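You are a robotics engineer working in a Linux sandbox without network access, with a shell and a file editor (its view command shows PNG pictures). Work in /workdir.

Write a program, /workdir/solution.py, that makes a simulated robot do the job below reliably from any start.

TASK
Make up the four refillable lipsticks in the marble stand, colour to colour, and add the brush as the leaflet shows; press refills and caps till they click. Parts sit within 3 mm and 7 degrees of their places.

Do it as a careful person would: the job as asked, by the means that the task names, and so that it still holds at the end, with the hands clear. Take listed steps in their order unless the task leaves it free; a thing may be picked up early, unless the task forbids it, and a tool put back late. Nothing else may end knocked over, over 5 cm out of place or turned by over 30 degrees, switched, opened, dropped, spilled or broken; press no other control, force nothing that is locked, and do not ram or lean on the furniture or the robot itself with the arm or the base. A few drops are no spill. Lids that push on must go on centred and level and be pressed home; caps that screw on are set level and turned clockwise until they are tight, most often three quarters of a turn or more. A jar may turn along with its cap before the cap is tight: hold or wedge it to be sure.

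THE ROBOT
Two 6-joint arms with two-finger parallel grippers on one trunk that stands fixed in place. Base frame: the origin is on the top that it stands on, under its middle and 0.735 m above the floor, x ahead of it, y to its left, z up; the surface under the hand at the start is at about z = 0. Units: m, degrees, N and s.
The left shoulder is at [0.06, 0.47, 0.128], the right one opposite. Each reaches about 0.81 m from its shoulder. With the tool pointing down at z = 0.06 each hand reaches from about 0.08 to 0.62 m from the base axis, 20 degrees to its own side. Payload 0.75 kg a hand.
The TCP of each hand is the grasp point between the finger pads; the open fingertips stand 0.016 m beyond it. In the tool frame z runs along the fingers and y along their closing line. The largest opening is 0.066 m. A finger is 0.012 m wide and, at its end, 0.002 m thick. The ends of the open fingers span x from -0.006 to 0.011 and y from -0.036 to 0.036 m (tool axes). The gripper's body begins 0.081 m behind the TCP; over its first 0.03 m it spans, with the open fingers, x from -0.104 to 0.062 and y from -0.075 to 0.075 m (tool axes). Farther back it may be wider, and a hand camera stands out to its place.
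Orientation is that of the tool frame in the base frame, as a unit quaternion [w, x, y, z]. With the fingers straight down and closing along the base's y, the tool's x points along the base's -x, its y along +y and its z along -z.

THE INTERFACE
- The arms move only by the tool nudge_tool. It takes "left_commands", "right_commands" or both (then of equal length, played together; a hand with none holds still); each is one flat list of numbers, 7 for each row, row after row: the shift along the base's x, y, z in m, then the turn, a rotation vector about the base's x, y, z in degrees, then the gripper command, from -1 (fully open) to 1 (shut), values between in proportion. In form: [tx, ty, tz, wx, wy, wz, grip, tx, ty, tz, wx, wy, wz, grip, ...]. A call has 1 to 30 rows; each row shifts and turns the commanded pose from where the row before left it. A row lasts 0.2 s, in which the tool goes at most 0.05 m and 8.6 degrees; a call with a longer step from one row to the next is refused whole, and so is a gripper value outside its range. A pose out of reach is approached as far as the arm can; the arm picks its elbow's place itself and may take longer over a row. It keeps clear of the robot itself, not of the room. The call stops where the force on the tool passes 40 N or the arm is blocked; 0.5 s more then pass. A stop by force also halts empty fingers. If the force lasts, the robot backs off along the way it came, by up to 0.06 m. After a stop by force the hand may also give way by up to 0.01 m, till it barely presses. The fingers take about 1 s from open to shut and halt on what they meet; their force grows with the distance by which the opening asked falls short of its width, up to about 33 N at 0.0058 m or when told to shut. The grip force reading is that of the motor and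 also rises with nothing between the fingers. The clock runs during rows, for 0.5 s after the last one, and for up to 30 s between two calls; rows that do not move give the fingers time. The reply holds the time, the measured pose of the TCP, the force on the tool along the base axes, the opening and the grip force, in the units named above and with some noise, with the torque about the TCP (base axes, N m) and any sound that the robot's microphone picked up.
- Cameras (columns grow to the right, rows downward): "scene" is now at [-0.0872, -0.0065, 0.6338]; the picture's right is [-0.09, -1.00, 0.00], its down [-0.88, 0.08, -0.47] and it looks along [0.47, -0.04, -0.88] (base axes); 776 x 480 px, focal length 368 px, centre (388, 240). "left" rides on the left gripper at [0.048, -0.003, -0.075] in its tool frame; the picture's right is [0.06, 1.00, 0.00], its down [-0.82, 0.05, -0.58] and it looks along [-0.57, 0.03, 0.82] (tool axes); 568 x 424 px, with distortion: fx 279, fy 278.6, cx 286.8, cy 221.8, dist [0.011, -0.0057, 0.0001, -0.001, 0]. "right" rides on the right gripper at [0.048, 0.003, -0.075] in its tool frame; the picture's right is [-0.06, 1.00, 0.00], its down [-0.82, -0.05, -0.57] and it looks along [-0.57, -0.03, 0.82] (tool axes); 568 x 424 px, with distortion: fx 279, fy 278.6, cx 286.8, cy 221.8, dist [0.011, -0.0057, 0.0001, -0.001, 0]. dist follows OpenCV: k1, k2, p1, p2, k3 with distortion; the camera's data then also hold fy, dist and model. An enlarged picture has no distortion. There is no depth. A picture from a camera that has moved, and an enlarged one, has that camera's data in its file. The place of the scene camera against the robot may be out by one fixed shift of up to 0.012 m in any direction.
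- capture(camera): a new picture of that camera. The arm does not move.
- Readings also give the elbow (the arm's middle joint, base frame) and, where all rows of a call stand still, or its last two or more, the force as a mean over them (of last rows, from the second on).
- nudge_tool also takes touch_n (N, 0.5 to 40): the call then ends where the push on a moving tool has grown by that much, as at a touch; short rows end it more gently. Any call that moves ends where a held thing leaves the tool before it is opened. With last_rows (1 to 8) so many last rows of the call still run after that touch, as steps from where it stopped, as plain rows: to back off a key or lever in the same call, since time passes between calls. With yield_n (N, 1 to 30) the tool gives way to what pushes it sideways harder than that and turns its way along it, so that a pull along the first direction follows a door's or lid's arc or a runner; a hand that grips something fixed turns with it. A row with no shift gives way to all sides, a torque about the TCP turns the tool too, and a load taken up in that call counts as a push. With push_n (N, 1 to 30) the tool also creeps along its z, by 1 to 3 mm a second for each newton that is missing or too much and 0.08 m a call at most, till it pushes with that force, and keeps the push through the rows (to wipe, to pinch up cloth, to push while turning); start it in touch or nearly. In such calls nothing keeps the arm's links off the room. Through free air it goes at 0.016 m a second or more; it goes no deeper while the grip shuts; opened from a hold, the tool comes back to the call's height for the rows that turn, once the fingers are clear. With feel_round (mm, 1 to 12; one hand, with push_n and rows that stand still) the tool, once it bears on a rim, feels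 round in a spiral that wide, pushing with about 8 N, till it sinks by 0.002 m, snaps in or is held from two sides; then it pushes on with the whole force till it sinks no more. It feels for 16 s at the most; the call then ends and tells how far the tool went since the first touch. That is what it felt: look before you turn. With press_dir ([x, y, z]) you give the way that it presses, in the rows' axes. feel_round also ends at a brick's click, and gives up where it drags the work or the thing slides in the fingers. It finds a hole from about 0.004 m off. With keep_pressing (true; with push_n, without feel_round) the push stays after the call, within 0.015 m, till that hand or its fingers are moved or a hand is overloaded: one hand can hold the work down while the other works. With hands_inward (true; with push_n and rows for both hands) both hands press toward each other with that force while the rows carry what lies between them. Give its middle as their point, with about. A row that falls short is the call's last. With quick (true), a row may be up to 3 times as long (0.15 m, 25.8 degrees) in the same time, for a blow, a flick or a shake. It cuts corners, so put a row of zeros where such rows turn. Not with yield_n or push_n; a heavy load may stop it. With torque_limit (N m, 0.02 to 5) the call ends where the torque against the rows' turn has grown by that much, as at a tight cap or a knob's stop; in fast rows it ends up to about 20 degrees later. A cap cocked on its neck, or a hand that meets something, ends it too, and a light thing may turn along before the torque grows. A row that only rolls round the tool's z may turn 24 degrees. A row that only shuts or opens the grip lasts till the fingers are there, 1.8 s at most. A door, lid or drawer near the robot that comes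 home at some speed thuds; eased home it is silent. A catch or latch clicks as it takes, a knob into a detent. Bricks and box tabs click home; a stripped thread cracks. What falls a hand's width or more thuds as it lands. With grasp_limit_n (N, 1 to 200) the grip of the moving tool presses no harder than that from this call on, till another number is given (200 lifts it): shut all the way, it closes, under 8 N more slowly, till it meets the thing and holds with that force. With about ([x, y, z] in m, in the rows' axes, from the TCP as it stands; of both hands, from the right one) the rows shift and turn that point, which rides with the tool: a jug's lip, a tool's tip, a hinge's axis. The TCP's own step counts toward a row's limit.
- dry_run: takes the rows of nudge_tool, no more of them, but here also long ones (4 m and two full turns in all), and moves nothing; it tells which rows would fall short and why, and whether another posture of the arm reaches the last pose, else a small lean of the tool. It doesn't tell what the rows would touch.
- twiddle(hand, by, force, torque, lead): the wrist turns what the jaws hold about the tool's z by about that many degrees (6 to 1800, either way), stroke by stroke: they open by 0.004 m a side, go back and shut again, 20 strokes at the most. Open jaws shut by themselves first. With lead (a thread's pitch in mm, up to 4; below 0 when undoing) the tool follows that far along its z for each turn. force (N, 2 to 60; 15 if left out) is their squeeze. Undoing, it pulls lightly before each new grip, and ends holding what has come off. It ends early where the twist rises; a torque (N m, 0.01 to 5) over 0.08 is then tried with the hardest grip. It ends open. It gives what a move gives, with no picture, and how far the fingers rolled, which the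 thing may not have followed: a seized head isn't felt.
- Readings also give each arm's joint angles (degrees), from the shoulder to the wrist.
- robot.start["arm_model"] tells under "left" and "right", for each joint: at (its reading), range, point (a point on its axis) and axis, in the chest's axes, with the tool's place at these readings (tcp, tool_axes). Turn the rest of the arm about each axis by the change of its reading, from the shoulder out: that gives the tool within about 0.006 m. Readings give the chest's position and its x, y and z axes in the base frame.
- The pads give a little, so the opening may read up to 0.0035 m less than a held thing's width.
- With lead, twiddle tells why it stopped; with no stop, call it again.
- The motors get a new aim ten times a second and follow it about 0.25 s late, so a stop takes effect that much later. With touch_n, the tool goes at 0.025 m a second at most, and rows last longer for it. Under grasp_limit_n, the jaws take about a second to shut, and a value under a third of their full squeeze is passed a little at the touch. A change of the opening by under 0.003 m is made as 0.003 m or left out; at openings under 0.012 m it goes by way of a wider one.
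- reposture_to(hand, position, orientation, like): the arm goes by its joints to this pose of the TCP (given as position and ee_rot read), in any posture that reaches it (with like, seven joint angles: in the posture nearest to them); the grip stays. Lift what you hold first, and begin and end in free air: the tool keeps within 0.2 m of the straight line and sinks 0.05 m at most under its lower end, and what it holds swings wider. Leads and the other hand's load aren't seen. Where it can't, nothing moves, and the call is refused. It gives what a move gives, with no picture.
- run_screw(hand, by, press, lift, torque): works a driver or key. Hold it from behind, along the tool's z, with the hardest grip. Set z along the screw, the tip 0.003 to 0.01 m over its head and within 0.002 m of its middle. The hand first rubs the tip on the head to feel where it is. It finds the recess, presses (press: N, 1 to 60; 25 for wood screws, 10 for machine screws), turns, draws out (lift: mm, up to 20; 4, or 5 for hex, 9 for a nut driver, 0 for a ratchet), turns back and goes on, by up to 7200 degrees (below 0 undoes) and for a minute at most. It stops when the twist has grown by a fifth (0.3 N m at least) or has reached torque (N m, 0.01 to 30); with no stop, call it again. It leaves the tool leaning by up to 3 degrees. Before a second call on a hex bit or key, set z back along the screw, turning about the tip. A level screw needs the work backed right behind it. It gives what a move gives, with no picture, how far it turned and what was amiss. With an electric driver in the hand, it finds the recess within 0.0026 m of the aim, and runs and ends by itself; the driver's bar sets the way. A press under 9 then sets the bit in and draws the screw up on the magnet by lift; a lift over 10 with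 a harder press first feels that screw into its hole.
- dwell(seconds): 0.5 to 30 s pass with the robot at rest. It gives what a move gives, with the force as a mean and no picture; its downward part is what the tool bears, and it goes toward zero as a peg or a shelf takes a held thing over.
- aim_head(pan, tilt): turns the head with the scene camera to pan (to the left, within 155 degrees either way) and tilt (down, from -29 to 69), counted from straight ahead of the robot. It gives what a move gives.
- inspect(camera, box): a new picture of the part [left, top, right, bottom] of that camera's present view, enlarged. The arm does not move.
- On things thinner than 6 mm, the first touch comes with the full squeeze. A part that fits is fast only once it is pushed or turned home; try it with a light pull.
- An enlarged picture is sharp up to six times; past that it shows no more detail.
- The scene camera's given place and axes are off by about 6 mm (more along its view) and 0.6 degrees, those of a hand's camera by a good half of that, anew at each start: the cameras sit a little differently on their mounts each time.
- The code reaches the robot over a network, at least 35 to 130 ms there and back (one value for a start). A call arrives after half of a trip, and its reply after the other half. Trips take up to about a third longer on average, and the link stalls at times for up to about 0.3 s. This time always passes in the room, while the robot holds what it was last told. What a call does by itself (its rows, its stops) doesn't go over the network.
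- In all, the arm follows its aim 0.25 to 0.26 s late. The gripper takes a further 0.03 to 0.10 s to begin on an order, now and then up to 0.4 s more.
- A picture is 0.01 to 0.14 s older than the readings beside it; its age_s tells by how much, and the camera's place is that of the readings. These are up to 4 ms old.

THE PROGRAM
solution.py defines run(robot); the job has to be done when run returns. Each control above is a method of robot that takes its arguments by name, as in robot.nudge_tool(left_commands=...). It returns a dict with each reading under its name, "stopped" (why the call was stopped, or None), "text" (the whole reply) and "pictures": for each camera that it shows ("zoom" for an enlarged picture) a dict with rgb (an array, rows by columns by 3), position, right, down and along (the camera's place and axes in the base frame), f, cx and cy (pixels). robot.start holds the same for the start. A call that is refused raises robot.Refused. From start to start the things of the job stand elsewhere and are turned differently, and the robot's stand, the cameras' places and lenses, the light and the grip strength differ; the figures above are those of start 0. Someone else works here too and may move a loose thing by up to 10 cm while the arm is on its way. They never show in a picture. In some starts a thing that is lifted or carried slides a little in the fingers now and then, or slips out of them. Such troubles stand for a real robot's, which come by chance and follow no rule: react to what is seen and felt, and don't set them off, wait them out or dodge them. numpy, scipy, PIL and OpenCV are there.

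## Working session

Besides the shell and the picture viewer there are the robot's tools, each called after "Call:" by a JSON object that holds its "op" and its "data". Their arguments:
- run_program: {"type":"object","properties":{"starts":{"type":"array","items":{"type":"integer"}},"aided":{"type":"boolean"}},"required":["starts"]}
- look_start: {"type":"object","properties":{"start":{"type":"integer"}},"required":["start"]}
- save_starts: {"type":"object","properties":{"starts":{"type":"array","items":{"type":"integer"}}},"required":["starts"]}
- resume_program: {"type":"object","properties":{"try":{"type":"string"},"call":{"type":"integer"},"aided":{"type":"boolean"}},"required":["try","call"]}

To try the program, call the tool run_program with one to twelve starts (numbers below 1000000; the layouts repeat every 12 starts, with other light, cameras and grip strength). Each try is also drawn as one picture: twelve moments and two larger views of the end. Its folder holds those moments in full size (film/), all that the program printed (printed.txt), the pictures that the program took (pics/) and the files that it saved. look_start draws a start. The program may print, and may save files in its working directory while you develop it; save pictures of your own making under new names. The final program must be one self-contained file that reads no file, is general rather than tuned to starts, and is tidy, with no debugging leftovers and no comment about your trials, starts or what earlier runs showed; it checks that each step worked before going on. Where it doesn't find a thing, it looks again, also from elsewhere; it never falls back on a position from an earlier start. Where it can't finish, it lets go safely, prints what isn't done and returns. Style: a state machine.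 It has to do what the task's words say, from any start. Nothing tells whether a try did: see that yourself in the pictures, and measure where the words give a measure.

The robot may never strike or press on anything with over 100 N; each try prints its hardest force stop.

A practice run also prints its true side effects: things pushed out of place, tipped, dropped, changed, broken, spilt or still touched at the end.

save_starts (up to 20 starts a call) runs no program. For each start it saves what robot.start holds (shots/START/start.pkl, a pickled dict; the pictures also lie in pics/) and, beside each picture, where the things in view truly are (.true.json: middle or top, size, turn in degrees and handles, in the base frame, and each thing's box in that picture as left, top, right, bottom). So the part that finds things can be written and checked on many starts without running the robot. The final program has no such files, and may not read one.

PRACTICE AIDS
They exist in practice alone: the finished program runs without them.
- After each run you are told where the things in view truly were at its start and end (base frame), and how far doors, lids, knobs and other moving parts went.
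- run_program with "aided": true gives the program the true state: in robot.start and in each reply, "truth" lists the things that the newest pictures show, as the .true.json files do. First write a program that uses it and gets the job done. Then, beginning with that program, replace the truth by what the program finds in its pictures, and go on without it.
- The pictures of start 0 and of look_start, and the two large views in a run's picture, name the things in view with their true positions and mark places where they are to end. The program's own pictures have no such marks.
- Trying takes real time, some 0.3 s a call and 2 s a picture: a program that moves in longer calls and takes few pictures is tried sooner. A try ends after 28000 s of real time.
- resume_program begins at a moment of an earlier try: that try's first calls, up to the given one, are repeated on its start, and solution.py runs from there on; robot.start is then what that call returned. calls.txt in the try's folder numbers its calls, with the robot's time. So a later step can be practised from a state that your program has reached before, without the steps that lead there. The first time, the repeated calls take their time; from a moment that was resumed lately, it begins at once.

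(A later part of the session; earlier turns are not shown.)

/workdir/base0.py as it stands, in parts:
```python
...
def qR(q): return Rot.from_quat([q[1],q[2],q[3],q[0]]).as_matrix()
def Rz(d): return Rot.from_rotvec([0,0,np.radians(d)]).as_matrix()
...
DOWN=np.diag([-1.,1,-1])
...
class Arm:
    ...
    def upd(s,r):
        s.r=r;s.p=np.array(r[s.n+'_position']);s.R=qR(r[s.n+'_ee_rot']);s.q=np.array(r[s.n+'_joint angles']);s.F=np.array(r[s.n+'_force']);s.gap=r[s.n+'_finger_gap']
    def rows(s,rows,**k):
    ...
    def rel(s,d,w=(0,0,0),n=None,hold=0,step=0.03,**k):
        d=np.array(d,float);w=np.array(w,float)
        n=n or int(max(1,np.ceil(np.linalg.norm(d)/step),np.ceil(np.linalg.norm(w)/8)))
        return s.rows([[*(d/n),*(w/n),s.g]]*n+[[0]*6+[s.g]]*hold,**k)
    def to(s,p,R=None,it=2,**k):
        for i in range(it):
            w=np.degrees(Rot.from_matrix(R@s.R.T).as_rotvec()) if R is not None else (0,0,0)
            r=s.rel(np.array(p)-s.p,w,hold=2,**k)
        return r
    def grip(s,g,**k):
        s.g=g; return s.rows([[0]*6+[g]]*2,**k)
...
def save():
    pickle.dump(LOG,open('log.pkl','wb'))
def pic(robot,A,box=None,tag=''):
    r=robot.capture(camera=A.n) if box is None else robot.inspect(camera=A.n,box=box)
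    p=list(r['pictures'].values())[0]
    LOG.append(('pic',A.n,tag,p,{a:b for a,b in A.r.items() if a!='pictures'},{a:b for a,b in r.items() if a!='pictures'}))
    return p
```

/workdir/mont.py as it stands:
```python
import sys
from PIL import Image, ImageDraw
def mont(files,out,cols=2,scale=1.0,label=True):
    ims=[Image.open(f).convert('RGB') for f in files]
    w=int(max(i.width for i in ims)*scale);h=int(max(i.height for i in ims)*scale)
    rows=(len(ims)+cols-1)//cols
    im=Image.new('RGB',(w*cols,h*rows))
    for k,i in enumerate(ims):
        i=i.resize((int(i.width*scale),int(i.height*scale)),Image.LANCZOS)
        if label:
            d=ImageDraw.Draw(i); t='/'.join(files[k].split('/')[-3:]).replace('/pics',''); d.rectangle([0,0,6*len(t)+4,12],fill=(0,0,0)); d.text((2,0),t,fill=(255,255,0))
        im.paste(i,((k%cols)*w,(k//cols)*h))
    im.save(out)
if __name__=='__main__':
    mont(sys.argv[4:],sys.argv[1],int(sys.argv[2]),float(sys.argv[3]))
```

View /workdir/v/a.png

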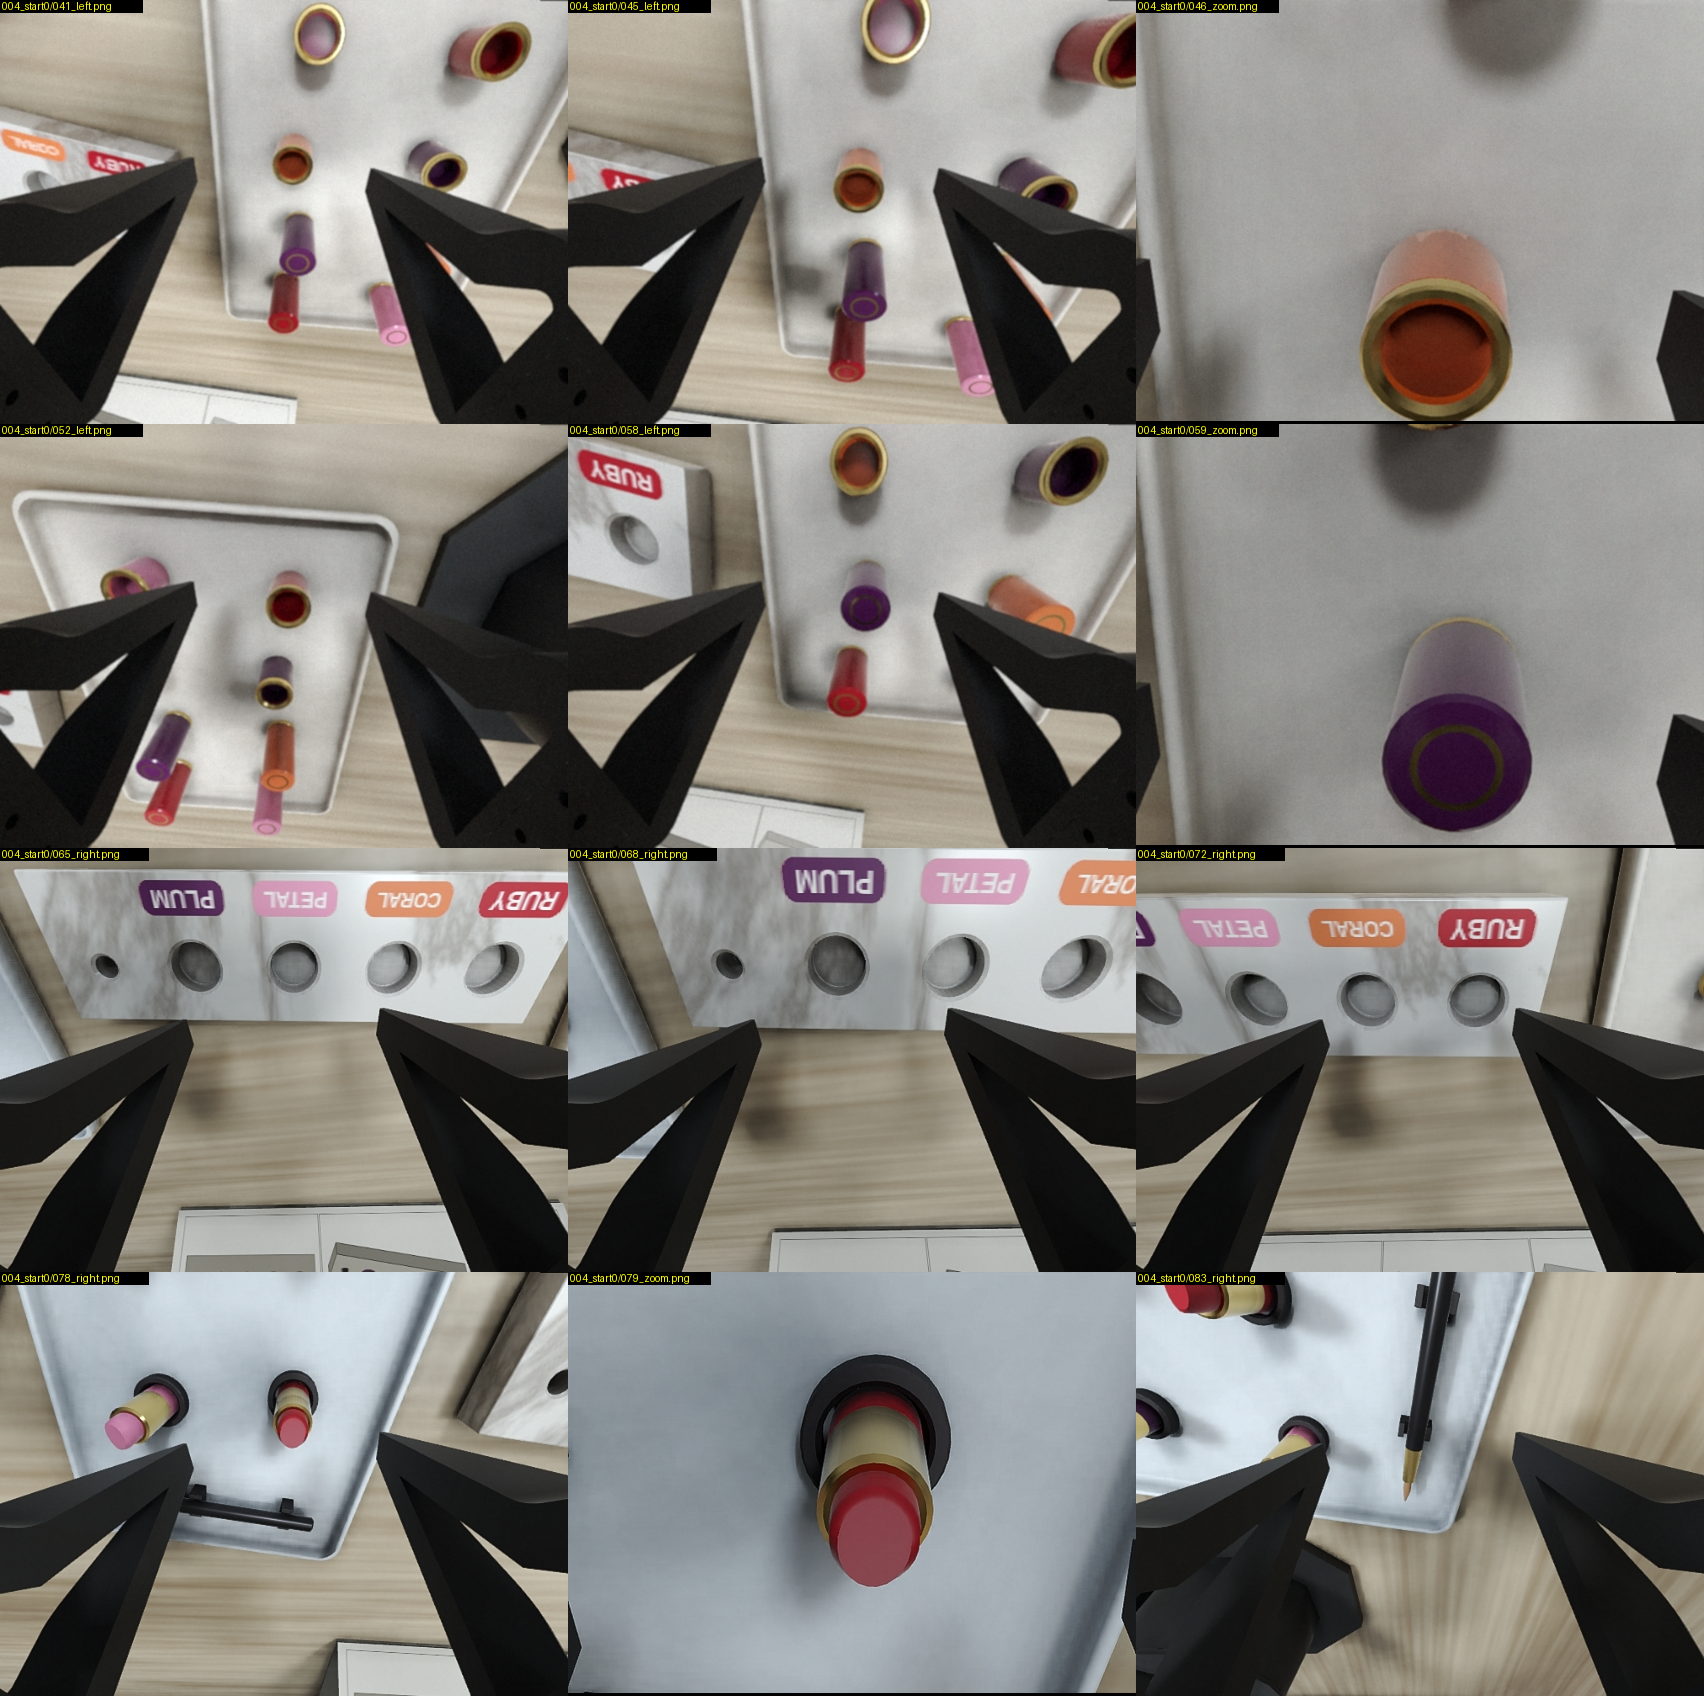

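```bash
cd /workdir; cat > vis0.py <<'E'
import cv2
from scipy.ndimage import gaussian_filter1d
def unit(v):
    v=np.asarray(v,float); return v/np.maximum(np.linalg.norm(v,axis=-1,keepdims=True),1e-12)
def rv(w): return Rot.from_rotvec(w).as_matrix()
def pose(R,p):
    T=np.eye(4);T[:3,:3]=R;T[:3,3]=p;return T
def inv(T): return pose(T[:3,:3].T,-T[:3,:3].T@T[:3,3])
def apply(T,P): return np.asarray(P)@T[:3,:3].T+T[:3,3]
class View:
    def __init__(s,pic):
        s.rgb=pic['rgb'];s.h,s.w=s.rgb.shape[:2]
        s.img=cv2.GaussianBlur(s.rgb.astype(np.float32),(0,0),0.7)
        s.f=np.array([pic['f'],pic.get('fy',pic['f'])]);s.c=np.array([pic['cx'],pic['cy']])-0.5
        s.dist=np.array(pic['dist'],float) if 'dist' in pic else np.zeros(5)
        s.T=pose(Rot.from_matrix(np.array([pic['right'],pic['down'],pic['along']]).T).as_matrix(),pic['position'])
    def project(s,P):
        P=np.asarray(P);z=np.maximum(P[...,2],1e-3);x=P[...,0]/z;y=P[...,1]/z
        k1,k2,p1,p2,k3=s.dist;r=np.minimum(x*x+y*y,2.5);g=1+r*(k1+r*(k2+r*k3))
        return np.stack([x*g+2*p1*x*y+p2*(r+2*x*x),y*g+p1*(r+2*y*y)+2*p2*x*y],-1)*s.f+s.c
    def ray(s,px):
        px=np.asarray(px,float);n=(px-s.c)/s.f;one=np.ones(n.shape[:-1]+(1,))
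        for i in range(4): n=n+(px-s.project(np.concatenate([n,one],-1)))/s.f
        return np.concatenate([n,one],-1)
    def sample(s,px):
        px=np.asarray(px,np.float32);m=px.reshape(-1,px.shape[-2],2) if px.ndim>2 else px.reshape(-1,1,2)
        return cv2.remap(s.img,m,None,cv2.INTER_LINEAR,borderMode=cv2.BORDER_REPLICATE).reshape(px.shape[:-1]+(3,))
    def inside(s,px,m=2): return (px[...,0]>m)&(px[...,0]<s.w-1-m)&(px[...,1]>m)&(px[...,1]<s.h-1-m)
def find_edges(view,px,nrm,step_dir,reach,K=3):
    t=np.arange(-reach-3,reach+3.01,0.5)
    tan=nrm[:,::-1]*[-1,1]
    prof=sum(view.sample(px[:,None]+t[None,:,None]*nrm[:,None]+k*tan[:,None]) for k in(-1.3,0,1.3))/3
    g=gaussian_filter1d(prof,1.4,axis=1,order=1)*2
    known=np.linalg.norm(step_dir,axis=1)>0
    sc=np.where(known[:,None],np.einsum('nmc,nc->nm',g,step_dir),np.linalg.norm(g,axis=2))
    a,b,c=sc[:,:-2],sc[:,1:-1],sc[:,2:]
    peak=np.where((b>a)&(b>=c)&(b>0.8)&(np.abs(t[1:-1])<=reach),b,0)
    idx=np.argsort(-peak,axis=1)[:,:K];tk=lambda x:np.take_along_axis(x,idx,1)
    den=tk(a)-2*tk(b)+tk(c)
    off=t[1:-1][idx]+0.25*(tk(a)-tk(c))/np.where(den<-1e-6,den,-1e9)
    return off,tk(peak)
def stand_model(m=None):
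    m=m or dict(lw=37.3,lh=13.5,lv=-24.5,lr=4.5,lu=0,hv=6,ro=14,ri=12.6,ch=1.4,bu=100,bo=7,bi=5.6,far=35,near=-35,lo=-125,hi=125,lz=0.0)
    P=[];D=[];S=[];G=[]
    def add(p,d,s,g):
        P.append(p);D.append(np.broadcast_to(d,p.shape));S.append(np.broadcast_to(s,p.shape));G.extend([g]*len(p))
    cols=np.array([[170,45,55],[215,125,80],[215,140,175],[78,40,78]])
    for i in range(4):
        u=-96+50*i;s=unit(200.-cols[i]);s=unit(s-0.5*s.mean())
        a=m['lw']/2-m['lr'];b=m['lh']/2-m['lr'];c=np.array([u+m['lu'],m['lv'],m['lz']])
        x=np.linspace(-a,a,14);o=np.zeros_like(x)
        add(c+np.c_[x,o-m['lh']/2,o],[1,0,0],s,'label');add(c+np.c_[x,o+m['lh']/2,o],[-1,0,0],s,'label')
        t=np.radians([-70,-45,-20,0,0,20,45,70]);sg=np.array([-1,-1,-1,-1,1,1,1,1])
        for k in(1,-1):
            add(c+k*np.c_[a+m['lr']*np.cos(t),sg*b+m['lr']*np.sin(t),0*t],k*np.c_[-np.sin(t),np.cos(t),0*t],s,'label')
    for u,ro,ri,n in [(-96+50*i,m['ro'],m['ri'],28) for i in range(4)]+[(m['bu'],m['bo'],m['bi'],18)]:
        t=np.arange(n)*2*np.pi/n;d=np.c_[-np.sin(t),np.cos(t),0*t];e=np.c_[np.cos(t),np.sin(t),0*t]
        add([u,m['hv'],0]+ro*e,d,unit([1,1,1]),'outer');add([u,m['hv'],-m['ch']]+ri*e,d,unit([1,1,1]),'inner')
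    x=np.linspace(-120,120,60);o=0*x
    add(np.c_[x,o+m['far'],o],[-1,0,0],unit([-0.3,-0.5,-1]),'far');add(np.c_[x,o+m['near'],o],[1,0,0],-unit([1,1,1]),'near')
    y=np.linspace(-31,31,14);o=0*y
    add(np.c_[o+m['lo'],y,o],[0,-1,0],-unit([1,1,1.3]),'end');add(np.c_[o+m['hi'],y,o],[0,1,0],-unit([1,1,1.3]),'end')
    return np.vstack(P)/1000,np.vstack(D).astype(float),np.vstack(S),np.array(G)
def move(T,x,about):
    R=rv(x[3:]);return pose(R,about+x[:3]-R@about)@T
def fit(view,T,contour,reaches=(10,5,3,2.5),prior=(0.02,0.2),mask=None):
    T0=T.copy();tot=np.zeros(6);W0=np.diag(np.repeat(1/np.array(prior)**2,3))
    for reach in reaches:
        P,D,S,G=contour(T);Pc=apply(T,P);px=view.project(Pc)
        tan=unit(view.project(Pc+1e-5*D@T[:3,:3].T)-px);nrm=np.c_[-tan[:,1],tan[:,0]]
        ok=view.inside(px,4)&(Pc[:,2]>0.02)
        if mask is not None: ok&=mask(px)
        P,Pc,px,nrm,S,G=P[ok],Pc[ok],px[ok],nrm[ok],S[ok],G[ok]
        about=Pc.mean(0)
        off,st=find_edges(view,px,nrm,S,reach)
        g=np.stack([((view.project(Pc+1e-6*e)-px)*nrm).sum(1)*1e6 for e in np.eye(3)],1)
        J=np.c_[g,np.cross(Pc-about,g)]
        q=st/(st+4)*(st/np.maximum(st.max(1,keepdims=True),1e-6))**0.5
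        x=np.zeros(6)
        for sig in np.geomspace(reach*0.6,max(0.45,reach*0.15),7):
            r=off-(J@x)[:,None];l=q*np.exp(-0.5*(r/sig)**2);w=l/(l.sum(1,keepdims=True)+0.15)
            ws=w.sum(1);H=(J*ws[:,None]).T@J/sig**2+W0
            x=np.linalg.solve(H,J.T@(w*off).sum(1)/sig**2-W0@tot)
        T=move(T,x,about);tot+=x
    r=off-(J@x)[:,None];k=w.argmax(1);r=r[np.arange(len(k)),k]
    return T,dict(px=px,nrm=nrm,r=r,w=ws,G=G,ok=ok,H=H,off=off[np.arange(len(k)),k])
def draw(view,info,s=2):
    im=cv2.resize(view.rgb[...,::-1],None,fx=s,fy=s,interpolation=cv2.INTER_CUBIC)
    for p,n,o,r,w in zip(info['px'],info['nrm'],info['off'],info['r'],info['w']):
        a=(p+n*(o-r)+0.5)*s-0.5
        cv2.circle(im,tuple(int(v) for v in np.round(a*16)),20,(0,255,0) if w>0.4 else (255,0,255),-1,cv2.LINE_AA,4)
    return im
def label_blobs(view):
    hsv=cv2.cvtColor(view.img/255,cv2.COLOR_RGB2HSV);h,s,v=hsv[...,0],hsv[...,1],hsv[...,2]
    ms=[((h>340)|(h<8))&(s>0.5)&(v>0.25),(h>10)&(h<30)&(s>0.45)&(v>0.35),(h>315)&(h<345)&(s>0.2)&(s<0.5)&(v>0.45),(h>270)&(h<325)&(s>0.3)&(v<0.5)&(v>0.12)]
    out=[]
    for m in ms:
        m=cv2.morphologyEx(m.astype(np.uint8),cv2.MORPH_CLOSE,np.ones((7,7)))
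        n,l,st,c=cv2.connectedComponentsWithStats(m)
        out.append([(c[i],st[i]) for i in range(1,n) if st[i,4]>500 and st[i,2]>1.3*st[i,3] and st[i,0]>0 and st[i,0]+st[i,2]<view.w and st[i,1]>0])
    return out
E
cat > an3.py <<'E'
exec(open('base0.py').read());exec(open('kin0.py').read());exec(open('vis0.py').read())
from scipy.optimize import least_squares
np.set_printoptions(precision=2,suppress=True,linewidth=200)
M=stand_model()
res=[]
for run,Ts in (('004_start0',pose(Rz(-98),[0.15,-0.011,0.026])),('004_start7',pose(Rz(-117),[0.15,-0.023,0.026]))):
    log=pickle.load(open(f'runs/{run}/log.pkl','rb'));ims=[]
    for e in log:
        if e[0]!='pic' or e[2]!='stand':continue
        v=View(e[3]);T=inv(v.T)@Ts
        B=label_blobs(v);ids=[i for i in range(4) if B[i]]
        obs=np.array([max(B[i],key=lambda b:b[1][4])[0] for i in ids]);P=np.array([[-0.096+0.05*i,-0.0245,0] for i in ids])
        ab=apply(T,P).mean(0)
        x=least_squares(lambda x:np.r_[(v.project(apply(move(T,x,ab),P))-obs).ravel(),x[3:]/0.05,x[:3]/0.05],np.zeros(6)).x
        T,info=fit(v,move(T,x,ab),lambda T:M,reaches=(10,7,5,3,2.5))
        ims.append(draw(v,info));res.append((v,T))
        Tc=Ts@inv(T); r=e[4];n=e[1];Tt=pose(qR(r[n+'_ee_rot']),r[n+'_position'])
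        E=Tc@inv(v.T)
        print(n,ids,'tcp',Tt[:3,3]*1000,'dpos',(apply(E,Tt[:3,3])-Tt[:3,3])*1000,'drot',np.degrees(Rot.from_matrix(E[:3,:3]).as_rotvec()),'in %.2f rms %.2f'%(np.mean(info['w']>0.4),np.sqrt(np.mean(info['r'][info['w']>0.4]**2))))
    cv2.imwrite(f'v/{run}.png',np.vstack([np.hstack([ims[0][:500],ims[12][:500]]),np.hstack([ims[14][:500],ims[15][:500]])]))
pickle.dump([(v.__dict__,T) for v,T in res],open('standfits.pkl','wb'))
E
python3 an3.py
```

```text
left [0, 1, 2, 3] tcp [159.5  15.   75.7] dpos [-9.13  0.63 11.39] drot [-2.91  3.18  1.9 ] in 0.69 rms 0.42
left [0, 1, 2, 3] tcp [159.5  15.   75.7] dpos [-9.21  0.55 11.38] drot [-2.93  3.1   1.9 ] in 0.70 rms 0.43
left [0, 1, 2, 3] tcp [163.3  16.2  73.3] dpos [-8.71  0.31 11.44] drot [-2.89  3.28  1.93] in 0.63 rms 0.41
left [0, 1, 2, 3] tcp [153.   16.6  70. ] dpos [-8.86  0.21 11.39] drot [-2.81  3.23  1.99] in 0.69 rms 0.39
left [0, 1, 2, 3] tcp [156.1  17.3  70. ] dpos [-8.86  0.17 11.6 ] drot [-2.83  3.27  1.98] in 0.68 rms 0.40
left [0, 1, 2, 3] tcp [155.8  24.4  64.4] dpos [-9.03  0.24 11.14] drot [-2.82  3.14  2.12] in 0.64 rms 0.39
left [0, 1, 2, 3] tcp [158.3  12.4  69.4] dpos [-8.8   0.18 11.42] drot [-2.86  3.19  1.93] in 0.68 rms 0.42
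left [0, 1, 2, 3] tcp [157.2  16.6  63.3] dpos [-8.71  0.17 11.45] drot [-2.79  3.28  2.07] in 0.68 rms 0.41
left [0, 1, 2, 3] tcp [156.8  20.1  74.5] dpos [-9.13  0.08 11.54] drot [-2.83  3.25  1.92] in 0.67 rms 0.40
left [0, 1, 2, 3] tcp [157.7  15.4  71.7] dpos [-9.13  0.35 11.55] drot [-2.88  3.16  1.95] in 0.68 rms 0.41
left [0, 1, 2, 3] tcp [160.3  70.7  99.7] dpos [-10.77   0.14  10.97] drot [-2.98  2.96  1.98] in 0.73 rms 0.39
left [1, 2, 3] tcp [161.1 -60.6 100.9] dpos [-8.23  1.76 12.65] drot [-3.29  3.61  0.6 ] in 0.75 rms 0.39Traceback (most recent call last):
  File "/workdir/an3.py", line 13, in <module>
    ab=apply(T,P).mean(0)
       ~~~~~^^^^^
  File "<string>", line 9, in apply
ValueError: matmul: Input operand 1 has a mismatch in its core dimension 0, with gufunc signature (n?,k),(k,m?)->(n?,m?) (size 3 is different from 0)
```

View /workdir/v/004_start0.png

```text
The path /workdir/v/004_start0.png does not exist. Please provide a valid path.
```

```bash
cd /workdir; sed -i 's/ and st\[i,2\]>1.3\*st\[i,3\]//' vis0.py; python3 an3.py | tail -25
```

```text
left [0, 1, 2, 3] tcp [157.7  15.4  71.7] dpos [-9.13  0.35 11.55] drot [-2.88  3.16  1.95] in 0.68 rms 0.41
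left [0, 1, 2, 3] tcp [160.3  70.7  99.7] dpos [-10.77   0.14  10.97] drot [-2.98  2.96  1.98] in 0.73 rms 0.39
left [1, 2, 3] tcp [161.1 -60.6 100.9] dpos [-8.23  1.76 12.65] drot [-3.29  3.61  0.6 ] in 0.75 rms 0.39
left [1, 2, 3] tcp [161.1  -0.6 100.3] dpos [ -9.14  35.92 -61.46] drot [76.02 -4.63 22.04] in 0.12 rms 0.37
left [1, 2, 3] tcp [163.   -0.5 101. ] dpos [-7.58  1.64 11.98] drot [-2.98  3.67  1.4 ] in 0.70 rms 0.38
right [1, 2, 3] tcp [158.3 -18.5  99. ] dpos [ 2.43 -1.05 -0.45] drot [-1.33 -1.1   3.45] in 0.86 rms 0.38
right [2, 3] tcp [160.5 -58.3  74.9] dpos [ 3.26 -1.2  -0.38] drot [-1.39 -0.92  3.5 ] in 0.82 rms 0.41
right [0, 1, 2] tcp [161.6  60.   74.5] dpos [ 2.53 -1.18 -0.49] drot [-0.87 -1.24  3.49] in 0.83 rms 0.41
left [0, 1, 2] tcp [158.5  16.2  73.7] dpos [ 2.61 -4.01 -0.34] drot [ 0.31 -4.98 -3.3 ] in 0.73 rms 0.37
left [0, 1, 2] tcp [158.5  16.2  73.7] dpos [ 2.57 -4.01 -0.27] drot [ 0.29 -5.03 -3.3 ] in 0.73 rms 0.40
left [0, 1, 2] tcp [166.6  19.   71.2] dpos [ 2.49 -4.05 -0.06] drot [ 0.46 -5.17 -3.27] in 0.75 rms 0.39
left [0, 1, 2] tcp [153.3  16.8  69.6] dpos [ 2.81 -4.28 -0.41] drot [ 0.22 -4.89 -3.39] in 0.76 rms 0.39
left [0, 1, 2] tcp [158.9  18.2  69.7] dpos [ 2.62 -4.19 -0.34] drot [ 0.28 -4.93 -3.35] in 0.74 rms 0.39
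left [0, 1, 2] tcp [158.   24.9  65.1] dpos [ 2.93 -4.29 -0.81] drot [ 0.3  -5.11 -3.39] in 0.74 rms 0.38
left [0, 1, 2] tcp [160.5  12.5  70.1] dpos [ 2.72 -4.3  -0.11] drot [ 0.32 -4.97 -3.29] in 0.72 rms 0.37
left [0, 1, 2] tcp [159.7  17.1  63.1] dpos [ 2.86 -4.13 -0.35] drot [ 0.38 -5.08 -3.36] in 0.69 rms 0.39
left [0, 1, 2] tcp [158.6  21.2  73.5] dpos [ 2.99 -4.1  -0.45] drot [ 0.27 -5.11 -3.29] in 0.75 rms 0.39
left [0, 1, 2] tcp [159.9  16.4  70.2] dpos [ 2.54 -4.2  -0.24] drot [ 0.3  -4.96 -3.35] in 0.72 rms 0.38
left [0, 1, 2] tcp [159.5  70.5 100.1] dpos [ 2.96 -3.71 -0.79] drot [ 0.64 -5.08 -3.29] in 0.78 rms 0.38
left [1] tcp [161.4 -58.8  99.6] dpos [ 2.03 -4.21  0.68] drot [ 0.08 -4.97 -2.15] in 0.82 rms 0.45
left [1, 2] tcp [160.9  -0.3 101.3] dpos [ 23.6  109.42 -75.22] drot [ 54.72 -25.93  19.39] in 0.36 rms 0.27
left [0, 1, 2, 3] tcp [163.1  -0.2 103.1] dpos [ 1.48 -3.41  0.21] drot [ 0.2  -4.88 -2.88] in 0.77 rms 0.42
right [0, 1, 2, 3] tcp [156.8 -20.4 100.1] dpos [-9.31  6.05  9.26] drot [ 1.14  0.74 -3.23] in 0.77 rms 0.34
right [1, 2, 3] tcp [160.3 -59.5  76.1] dpos [-8.77  6.21  9.19] drot [ 1.12  0.83 -3.42] in 0.82 rms 0.38
right [0, 1, 2] tcp [160.   61.   74.4] dpos [-8.77  5.46  9.4 ] drot [ 1.52  0.96 -2.9 ] in 0.78 rms 0.34
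```

View /workdir/v/004_start0.png

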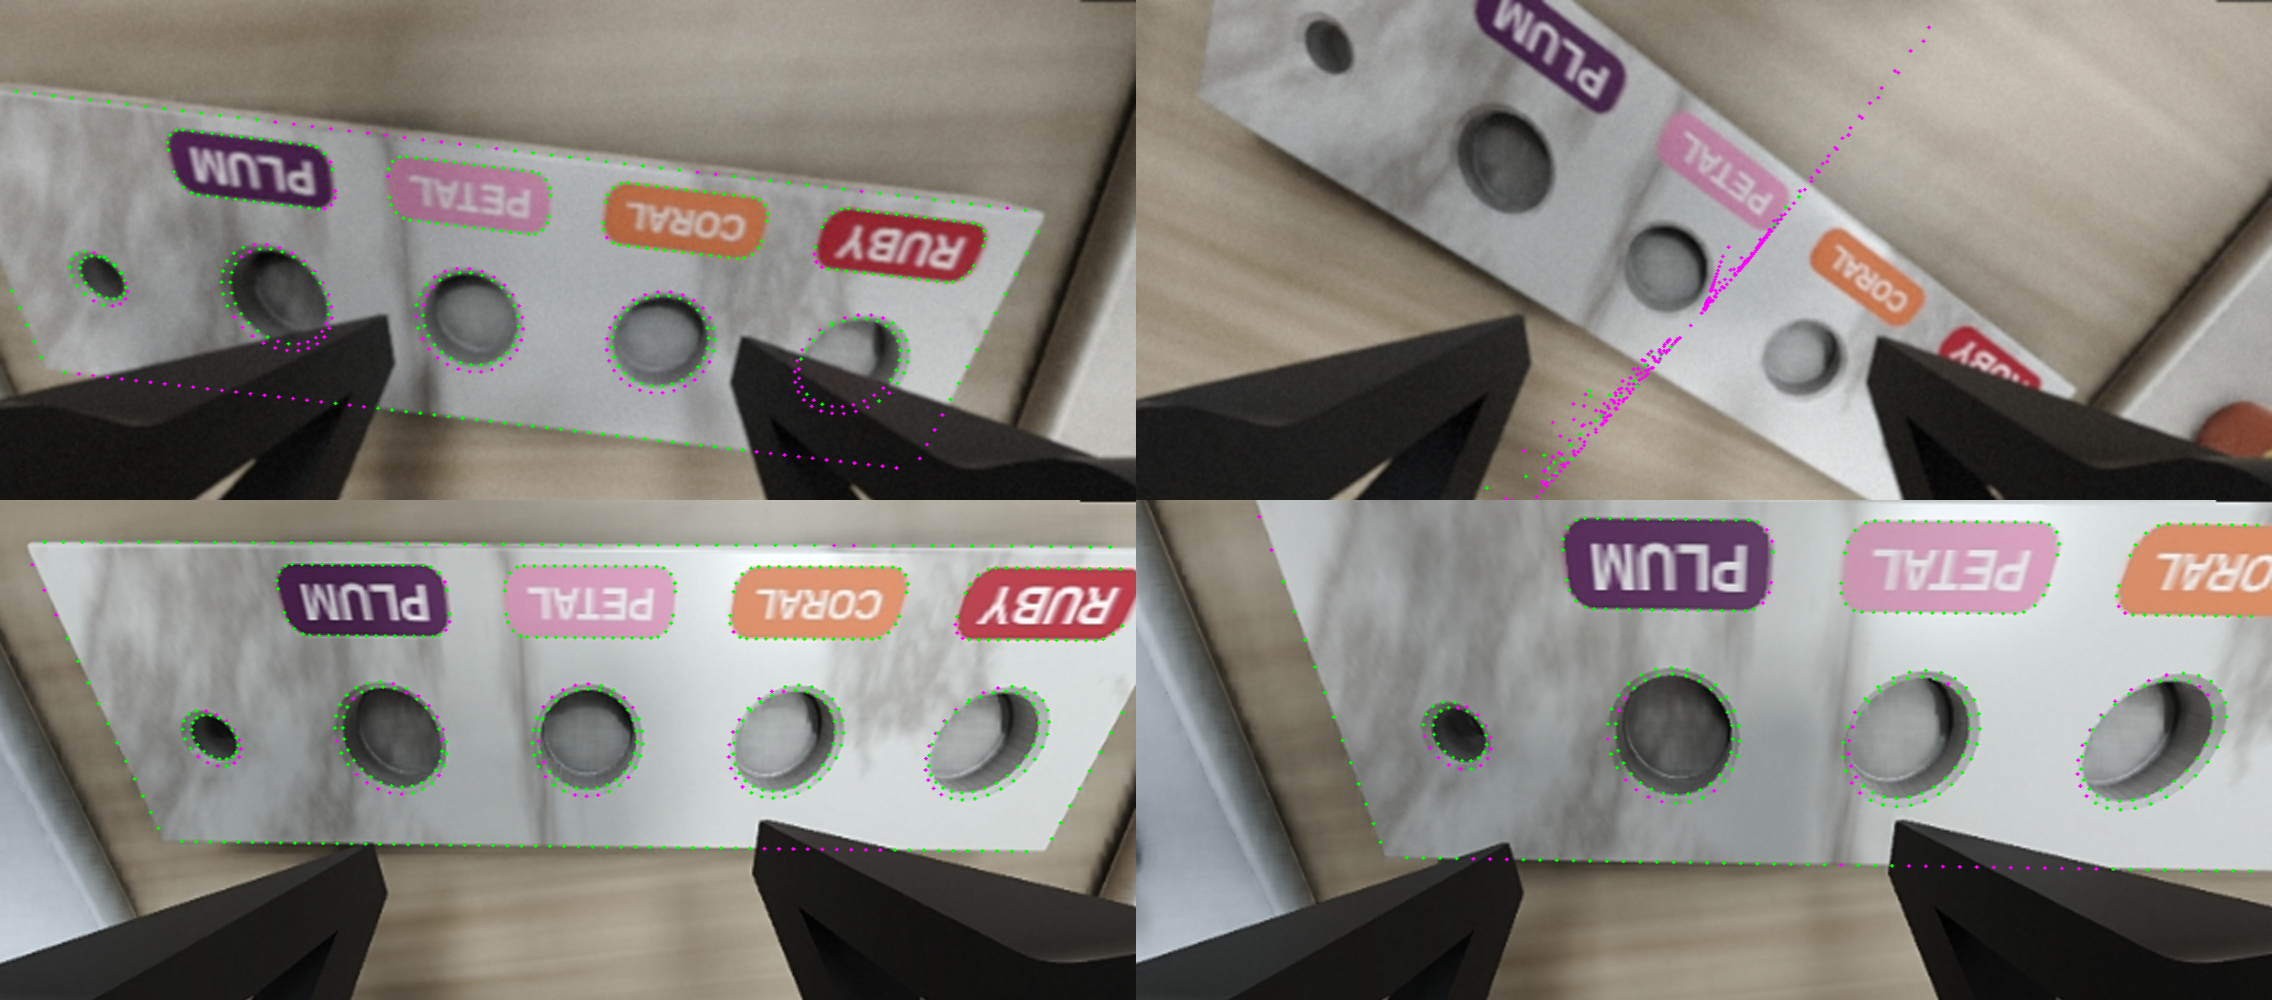

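```bash
cd /workdir; cat > e.py <<'E'
def run(robot):
    L=Arm(robot,'left');R=Arm(robot,'right')
    R.to([0.2,-0.2,0.12],DOWN,it=1)
    L.to([0.2,0.2,0.12],DOWN,it=1)
    for g in (-1,-0.3,0.3,0.7):
        for A in (L,R):
            A.grip(g);A.rel([0,0,0],n=3);pic(robot,A,[130,100,430,324],tag='finger')
    # side views of the parts with the other camera
    L.grip(-1);R.grip(-1)
    L.to([0.27,0.215,0.12],DOWN,it=1)
    for b in ([175,335,235,372],[240,330,300,367]):pass
    save()
E
cat base0.py e.py > solution.py
```

```text
(no output)
```

Call:
{"op": "run_program", "data": {"starts": [0,1,2,3,4,5]}}

```text
start 0: the program ran to its end; ended at 29 s after 29 calls; force stops 0; side effects: none; picture: runs/005_start0/film.png
truly, at the start (base frame, m): marble stand middle [0.15, -0.011, 0.013], turned -98.0 degrees; lipstick case middle [0.058, 0.287, 0.019], turned -88.0 degrees; lipstick case middle [0.123, 0.197, 0.019], turned -88.0 degrees; lipstick case middle [0.059, 0.202, 0.019], turned -88.0 degrees; lipstick case middle [0.118, 0.284, 0.019], turned -88.0 degrees; short lip brush middle [0.225, -0.282, 0.017], turned -10.0 degrees; lipstick refill middle [0.154, -0.234, 0.032], turned -100.0 degrees; refill case cap middle [0.241, 0.203, 0.028], turned -88.0 degrees; lipstick refill middle [0.07, -0.219, 0.032], turned -50.0 degrees; refill case cap middle [0.18, 0.293, 0.028], turned -88.0 degrees; lipstick refill middle [0.156, -0.306, 0.032], turned 0.0 degrees; refill case cap middle [0.242, 0.289, 0.028], turned -88.0 degrees; lipstick refill middle [0.072, -0.29, 0.032], turned 50.0 degrees; refill case cap middle [0.181, 0.207, 0.028], turned -88.0 degrees; refill leaflet middle [0.523, 0.021, 0.133], turned -94.0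 degrees; case tray middle [0.15, 0.246, 0.008], turned -88.0 degrees
truly, at the end (base frame, m): marble stand middle [0.15, -0.011, 0.013], turned -98.0 degrees; lipstick case middle [0.058, 0.287, 0.019], turned -88.0 degrees; lipstick case middle [0.123, 0.197, 0.019], turned -88.0 degrees; lipstick case middle [0.059, 0.202, 0.019], turned -88.0 degrees; lipstick case middle [0.118, 0.284, 0.019], turned -88.0 degrees; short lip brush middle [0.225, -0.282, 0.017], turned -10.0 degrees; lipstick refill middle [0.154, -0.234, 0.032], turned -100.0 degrees; refill case cap middle [0.241, 0.203, 0.028], turned -88.0 degrees; lipstick refill middle [0.07, -0.219, 0.032], turned -50.0 degrees; refill case cap middle [0.18, 0.293, 0.028], turned -88.0 degrees; lipstick refill middle [0.156, -0.306, 0.032], turned 0.0 degrees; refill case cap middle [0.242, 0.289, 0.028], turned -88.0 degrees; lipstick refill middle [0.072, -0.29, 0.032], turned 50.0 degrees; refill case cap middle [0.181, 0.207, 0.028], turned -88.0 degrees; refill tray middle [0.138, -0.267, 0.009], turned -100.0 degrees; case tray middle [0.15, 0.246, 0.008], turned -88.0 degrees

start 1: the program ran to its end; ended at 29 s after 29 calls; force stops 0; side effects: none; picture: runs/005_start1/film.png
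truly, at the start (base frame, m): marble stand middle [0.143, -0.025, 0.013], turned -112.0 degrees; lipstick case middle [0.064, 0.285, 0.019], turned -87.0 degrees; lipstick case middle [0.13, 0.195, 0.019], turned -87.0 degrees; lipstick case middle [0.066, 0.2, 0.019], turned -87.0 degrees; lipstick case middle [0.124, 0.283, 0.019], turned -87.0 degrees; short lip brush middle [0.245, -0.285, 0.017], turned -4.0 degrees; lipstick refill middle [0.169, -0.246, 0.032], turned -94.0 degrees; refill case cap middle [0.248, 0.202, 0.028], turned -87.0 degrees; lipstick refill middle [0.084, -0.24, 0.032], turned -44.0 degrees; refill case cap middle [0.186, 0.291, 0.028], turned -87.0 degrees; lipstick refill middle [0.179, -0.317, 0.032], turned 6.0 degrees; refill case cap middle [0.248, 0.288, 0.028], turned -87.0 degrees; lipstick refill middle [0.094, -0.311, 0.032], turned 56.0 degrees; refill case cap middle [0.188, 0.205, 0.028], turned -87.0 degrees; refill leaflet middle [0.493, -0.083, 0.133], turned -85.0 degrees; case tray middle [0.156, 0.244, 0.008], turned -87.0 degrees
truly, at the end (base frame, m): marble stand middle [0.143, -0.025, 0.013], turned -112.0 degrees; lipstick case middle [0.064, 0.285, 0.019], turned -87.0 degrees; lipstick case middle [0.13, 0.195, 0.019], turned -87.0 degrees; lipstick case middle [0.066, 0.2, 0.019], turned -87.0 degrees; lipstick case middle [0.124, 0.283, 0.019], turned -87.0 degrees; short lip brush middle [0.245, -0.285, 0.017], turned -4.0 degrees; lipstick refill middle [0.169, -0.246, 0.032], turned -94.0 degrees; refill case cap middle [0.248, 0.202, 0.028], turned -87.0 degrees; lipstick refill middle [0.084, -0.24, 0.032], turned -44.0 degrees; refill case cap middle [0.186, 0.291, 0.028], turned -87.0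 degrees; lipstick refill middle [0.179, -0.317, 0.032], turned 6.0 degrees; refill case cap middle [0.248, 0.288, 0.028], turned -87.0 degrees; lipstick refill middle [0.094, -0.311, 0.032], turned 56.0 degrees; refill case cap middle [0.188, 0.205, 0.028], turned -87.0 degrees; refill tray middle [0.157, -0.28, 0.009], turned -94.0 degrees; case tray middle [0.156, 0.244, 0.008], turned -87.0 degrees

start 2: the program ran to its end; ended at 30 s after 29 calls; force stops 0; side effects: none; picture: runs/005_start2/film.png
truly, at the start (base frame, m): marble stand middle [0.158, -0.024, 0.013], turned -105.0 degrees; lipstick case middle [0.022, 0.267, 0.019], turned -90.0 degrees; lipstick case middle [0.084, 0.174, 0.019], turned -90.0 degrees; lipstick case middle [0.02, 0.183, 0.019], turned -90.0 degrees; lipstick case middle [0.082, 0.262, 0.019], turned -90.0 degrees; short lip brush middle [0.168, -0.276, 0.017], turned 0.0 degrees; lipstick refill middle [0.089, -0.243, 0.032], turned -90.0 degrees; refill case cap middle [0.202, 0.176, 0.028], turned -90.0 degrees; lipstick refill middle [0.004, -0.243, 0.032], turned -40.0 degrees; refill case cap middle [0.144, 0.268, 0.028], turned -90.0 degrees; lipstick refill middle [0.104, -0.313, 0.032], turned 10.0 degrees; refill case cap middle [0.206, 0.262, 0.028], turned -90.0 degrees; lipstick refill middle [0.019, -0.313, 0.032], turned 60.0 degrees; refill case cap middle [0.142, 0.182, 0.028], turned -90.0 degrees; refill leaflet middle [0.395, -0.034, 0.133], turned -86.0 degrees; case tray middle [0.112, 0.222, 0.008], turned -90.0 degrees
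truly, at the end (base frame, m): marble stand middle [0.158, -0.024, 0.013], turned -105.0 degrees; lipstick case middle [0.022, 0.267, 0.019], turned -90.0 degrees; lipstick case middle [0.084, 0.174, 0.019], turned -90.0 degrees; lipstick case middle [0.02, 0.183, 0.019], turned -90.0 degrees; lipstick case middle [0.082, 0.262, 0.019], turned -90.0 degrees; short lip brush middle [0.168, -0.276, 0.017], turned 0.0 degrees; lipstick refill middle [0.089, -0.243, 0.032], turned -90.0 degrees; refill case cap middle [0.202, 0.176, 0.028], turned -90.0 degrees; lipstick refill middle [0.004, -0.243, 0.032], turned -40.0 degrees; refill case cap middle [0.144, 0.268, 0.028], turned -90.0 degrees; lipstick refill middle [0.104, -0.313, 0.032], turned 10.0 degrees; refill case cap middle [0.206, 0.262, 0.028], turned -90.0 degrees; lipstick refill middle [0.019, -0.313, 0.032], turned 60.0 degrees; refill case cap middle [0.142, 0.182, 0.028], turned -90.0 degrees; refill tray middle [0.079, -0.278, 0.009], turned -90.0 degrees; case tray middle [0.112, 0.222, 0.008], turned -90.0 degrees

start 3: the program ran to its end; ended at 30 s after 29 calls; force stops 0; side effects: none; picture: runs/005_start3/film.png
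truly, at the start (base frame, m): marble stand middle [0.131, -0.011, 0.013], turned -87.0 degrees; lipstick case middle [0.022, 0.31, 0.019], turned -95.0 degrees; lipstick case middle [0.075, 0.211, 0.019], turned -95.0 degrees; lipstick case middle [0.012, 0.225, 0.019], turned -95.0 degrees; lipstick case middle [0.081, 0.299, 0.019], turned -95.0 degrees; short lip brush middle [0.2, -0.271, 0.017], turned -8.0 degrees; lipstick refill middle [0.127, -0.227, 0.032], turned -98.0 degrees; refill case cap middle [0.192, 0.202, 0.028], turned -95.0 degrees; lipstick refill middle [0.042, -0.215, 0.032], turned -48.0 degrees; refill case cap middle [0.144, 0.299, 0.028], turned -95.0 degrees; lipstick refill middle [0.132, -0.298, 0.032], turned 2.0 degrees; refill case cap middle [0.205, 0.287, 0.028], turned -95.0 degrees; lipstick refill middle [0.048, -0.286, 0.032], turned 52.0 degrees; refill case cap middle [0.133, 0.214, 0.028], turned -95.0 degrees; refill leaflet middle [0.467, -0.127, 0.133], turned -94.0 degrees; refill tray middle [0.112, -0.26, 0.009], turned -98.0 degrees
truly, at the end (base frame, m): marble stand middle [0.131, -0.011, 0.013], turned -87.0 degrees; lipstick case middle [0.022, 0.31, 0.019], turned -95.0 degrees; lipstick case middle [0.075, 0.211, 0.019], turned -95.0 degrees; lipstick case middle [0.012, 0.225, 0.019], turned -95.0 degrees; lipstick case middle [0.081, 0.299, 0.019], turned -95.0 degrees; short lip brush middle [0.2, -0.271, 0.017], turned -8.0 degrees; lipstick refill middle [0.127, -0.227, 0.032], turned -98.0 degrees; refill case cap middle [0.192, 0.202, 0.028], turned -95.0 degrees; lipstick refill middle [0.042, -0.215, 0.032], turned -48.0 degrees; refill case cap middle [0.144, 0.299, 0.028], turned -95.0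 degrees; lipstick refill middle [0.132, -0.298, 0.032], turned 2.0 degrees; refill case cap middle [0.205, 0.287, 0.028], turned -95.0 degrees; lipstick refill middle [0.048, -0.286, 0.032], turned 52.0 degrees; refill case cap middle [0.133, 0.214, 0.028], turned -95.0 degrees; refill tray middle [0.112, -0.26, 0.009], turned -98.0 degrees; case tray middle [0.107, 0.257, 0.008], turned -95.0 degrees

start 4: the program ran to its end; ended at 30 s after 29 calls; force stops 0; side effects: none; picture: runs/005_start4/film.png
truly, at the start (base frame, m): marble stand middle [0.103, -0.028, 0.013], turned -89.0 degrees; lipstick case middle [0.032, 0.262, 0.019], turned -86.0 degrees; lipstick case middle [0.1, 0.173, 0.019], turned -86.0 degrees; lipstick case middle [0.036, 0.177, 0.019], turned -86.0 degrees; lipstick case middle [0.092, 0.261, 0.019], turned -86.0 degrees; short lip brush middle [0.193, -0.279, 0.017], turned -4.0 degrees; lipstick refill middle [0.117, -0.24, 0.032], turned -94.0 degrees; refill case cap middle [0.218, 0.184, 0.028], turned -86.0 degrees; lipstick refill middle [0.032, -0.234, 0.032], turned -44.0 degrees; refill case cap middle [0.153, 0.271, 0.028], turned -86.0 degrees; lipstick refill middle [0.127, -0.311, 0.032], turned 6.0 degrees; refill case cap middle [0.216, 0.27, 0.028], turned -86.0 degrees; lipstick refill middle [0.042, -0.304, 0.032], turned 56.0 degrees; refill case cap middle [0.157, 0.185, 0.028], turned -86.0 degrees; refill leaflet middle [0.436, 0.028, 0.133], turned -99.0 degrees; case tray middle [0.125, 0.223, 0.008], turned -86.0 degrees
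truly, at the end (base frame, m): marble stand middle [0.103, -0.028, 0.013], turned -89.0 degrees; lipstick case middle [0.032, 0.262, 0.019], turned -86.0 degrees; lipstick case middle [0.1, 0.173, 0.019], turned -86.0 degrees; lipstick case middle [0.036, 0.177, 0.019], turned -86.0 degrees; lipstick case middle [0.092, 0.261, 0.019], turned -86.0 degrees; short lip brush middle [0.193, -0.279, 0.017], turned -4.0 degrees; lipstick refill middle [0.117, -0.24, 0.032], turned -94.0 degrees; refill case cap middle [0.218, 0.184, 0.028], turned -86.0 degrees; lipstick refill middle [0.032, -0.234, 0.032], turned -44.0 degrees; refill case cap middle [0.153, 0.271, 0.028], turned -86.0 degrees; lipstick refill middle [0.127, -0.311, 0.032], turned 6.0 degrees; refill case cap middle [0.216, 0.27, 0.028], turned -86.0 degrees; lipstick refill middle [0.042, -0.304, 0.032], turned 56.0 degrees; refill case cap middle [0.157, 0.185, 0.028], turned -86.0 degrees; refill tray middle [0.104, -0.274, 0.009], turned -94.0 degrees; case tray middle [0.125, 0.223, 0.008], turned -86.0 degrees

start 5: the program ran to its end; ended at 31 s after 29 calls; force stops 0; side effects: none; picture: runs/005_start5/film.png
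truly, at the start (base frame, m): marble stand middle [0.163, -0.031, 0.013], turned -76.0 degrees; lipstick case middle [0.086, 0.264, 0.019], turned -91.0 degrees; lipstick case middle [0.147, 0.17, 0.019], turned -91.0 degrees; lipstick case middle [0.083, 0.179, 0.019], turned -91.0 degrees; lipstick case middle [0.146, 0.258, 0.019], turned -91.0 degrees; short lip brush middle [0.23, -0.276, 0.017], turned 0.0 degrees; lipstick refill middle [0.151, -0.242, 0.032], turned -90.0 degrees; refill case cap middle [0.265, 0.171, 0.028], turned -91.0 degrees; lipstick refill middle [0.066, -0.242, 0.032], turned -40.0 degrees; refill case cap middle [0.208, 0.263, 0.028], turned -91.0 degrees; lipstick refill middle [0.166, -0.312, 0.032], turned 10.0 degrees; refill case cap middle [0.27, 0.257, 0.028], turned -91.0 degrees; lipstick refill middle [0.081, -0.312, 0.032], turned 60.0 degrees; refill case cap middle [0.205, 0.178, 0.028], turned -91.0 degrees; refill leaflet middle [0.455, 0.007, 0.133], turned -89.0 degrees; case tray middle [0.176, 0.218, 0.008], turned -91.0 degrees
truly, at the end (base frame, m): marble stand middle [0.163, -0.031, 0.013], turned -76.0 degrees; lipstick case middle [0.086, 0.264, 0.019], turned -91.0 degrees; lipstick case middle [0.147, 0.17, 0.019], turned -91.0 degrees; lipstick case middle [0.083, 0.179, 0.019], turned -91.0 degrees; lipstick case middle [0.146, 0.258, 0.019], turned -91.0 degrees; short lip brush middle [0.23, -0.276, 0.017], turned 0.0 degrees; lipstick refill middle [0.151, -0.242, 0.032], turned -90.0 degrees; refill case cap middle [0.265, 0.171, 0.028], turned -91.0 degrees; lipstick refill middle [0.066, -0.242, 0.032], turned -40.0 degrees; refill case cap middle [0.208, 0.263, 0.028], turned -91.0 degrees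; lipstick refill middle [0.166, -0.312, 0.032], turned 10.0 degrees; refill case cap middle [0.27, 0.257, 0.028], turned -91.0 degrees; lipstick refill middle [0.081, -0.312, 0.032], turned 60.0 degrees; refill case cap middle [0.205, 0.178, 0.028], turned -91.0 degrees; case tray middle [0.176, 0.218, 0.008], turned -91.0 degrees; refill tray middle [0.141, -0.277, 0.009], turned -90.0 degrees
```

```bash
cd /workdir; P=$(ls -d runs/*start0 | tail -1)/pics;  python3 mont.py v/a.png 2 1.5 $(ls $P/*zoom.png | sed -n '2p;4p;6p;7p')
```

```text
(no output)
```

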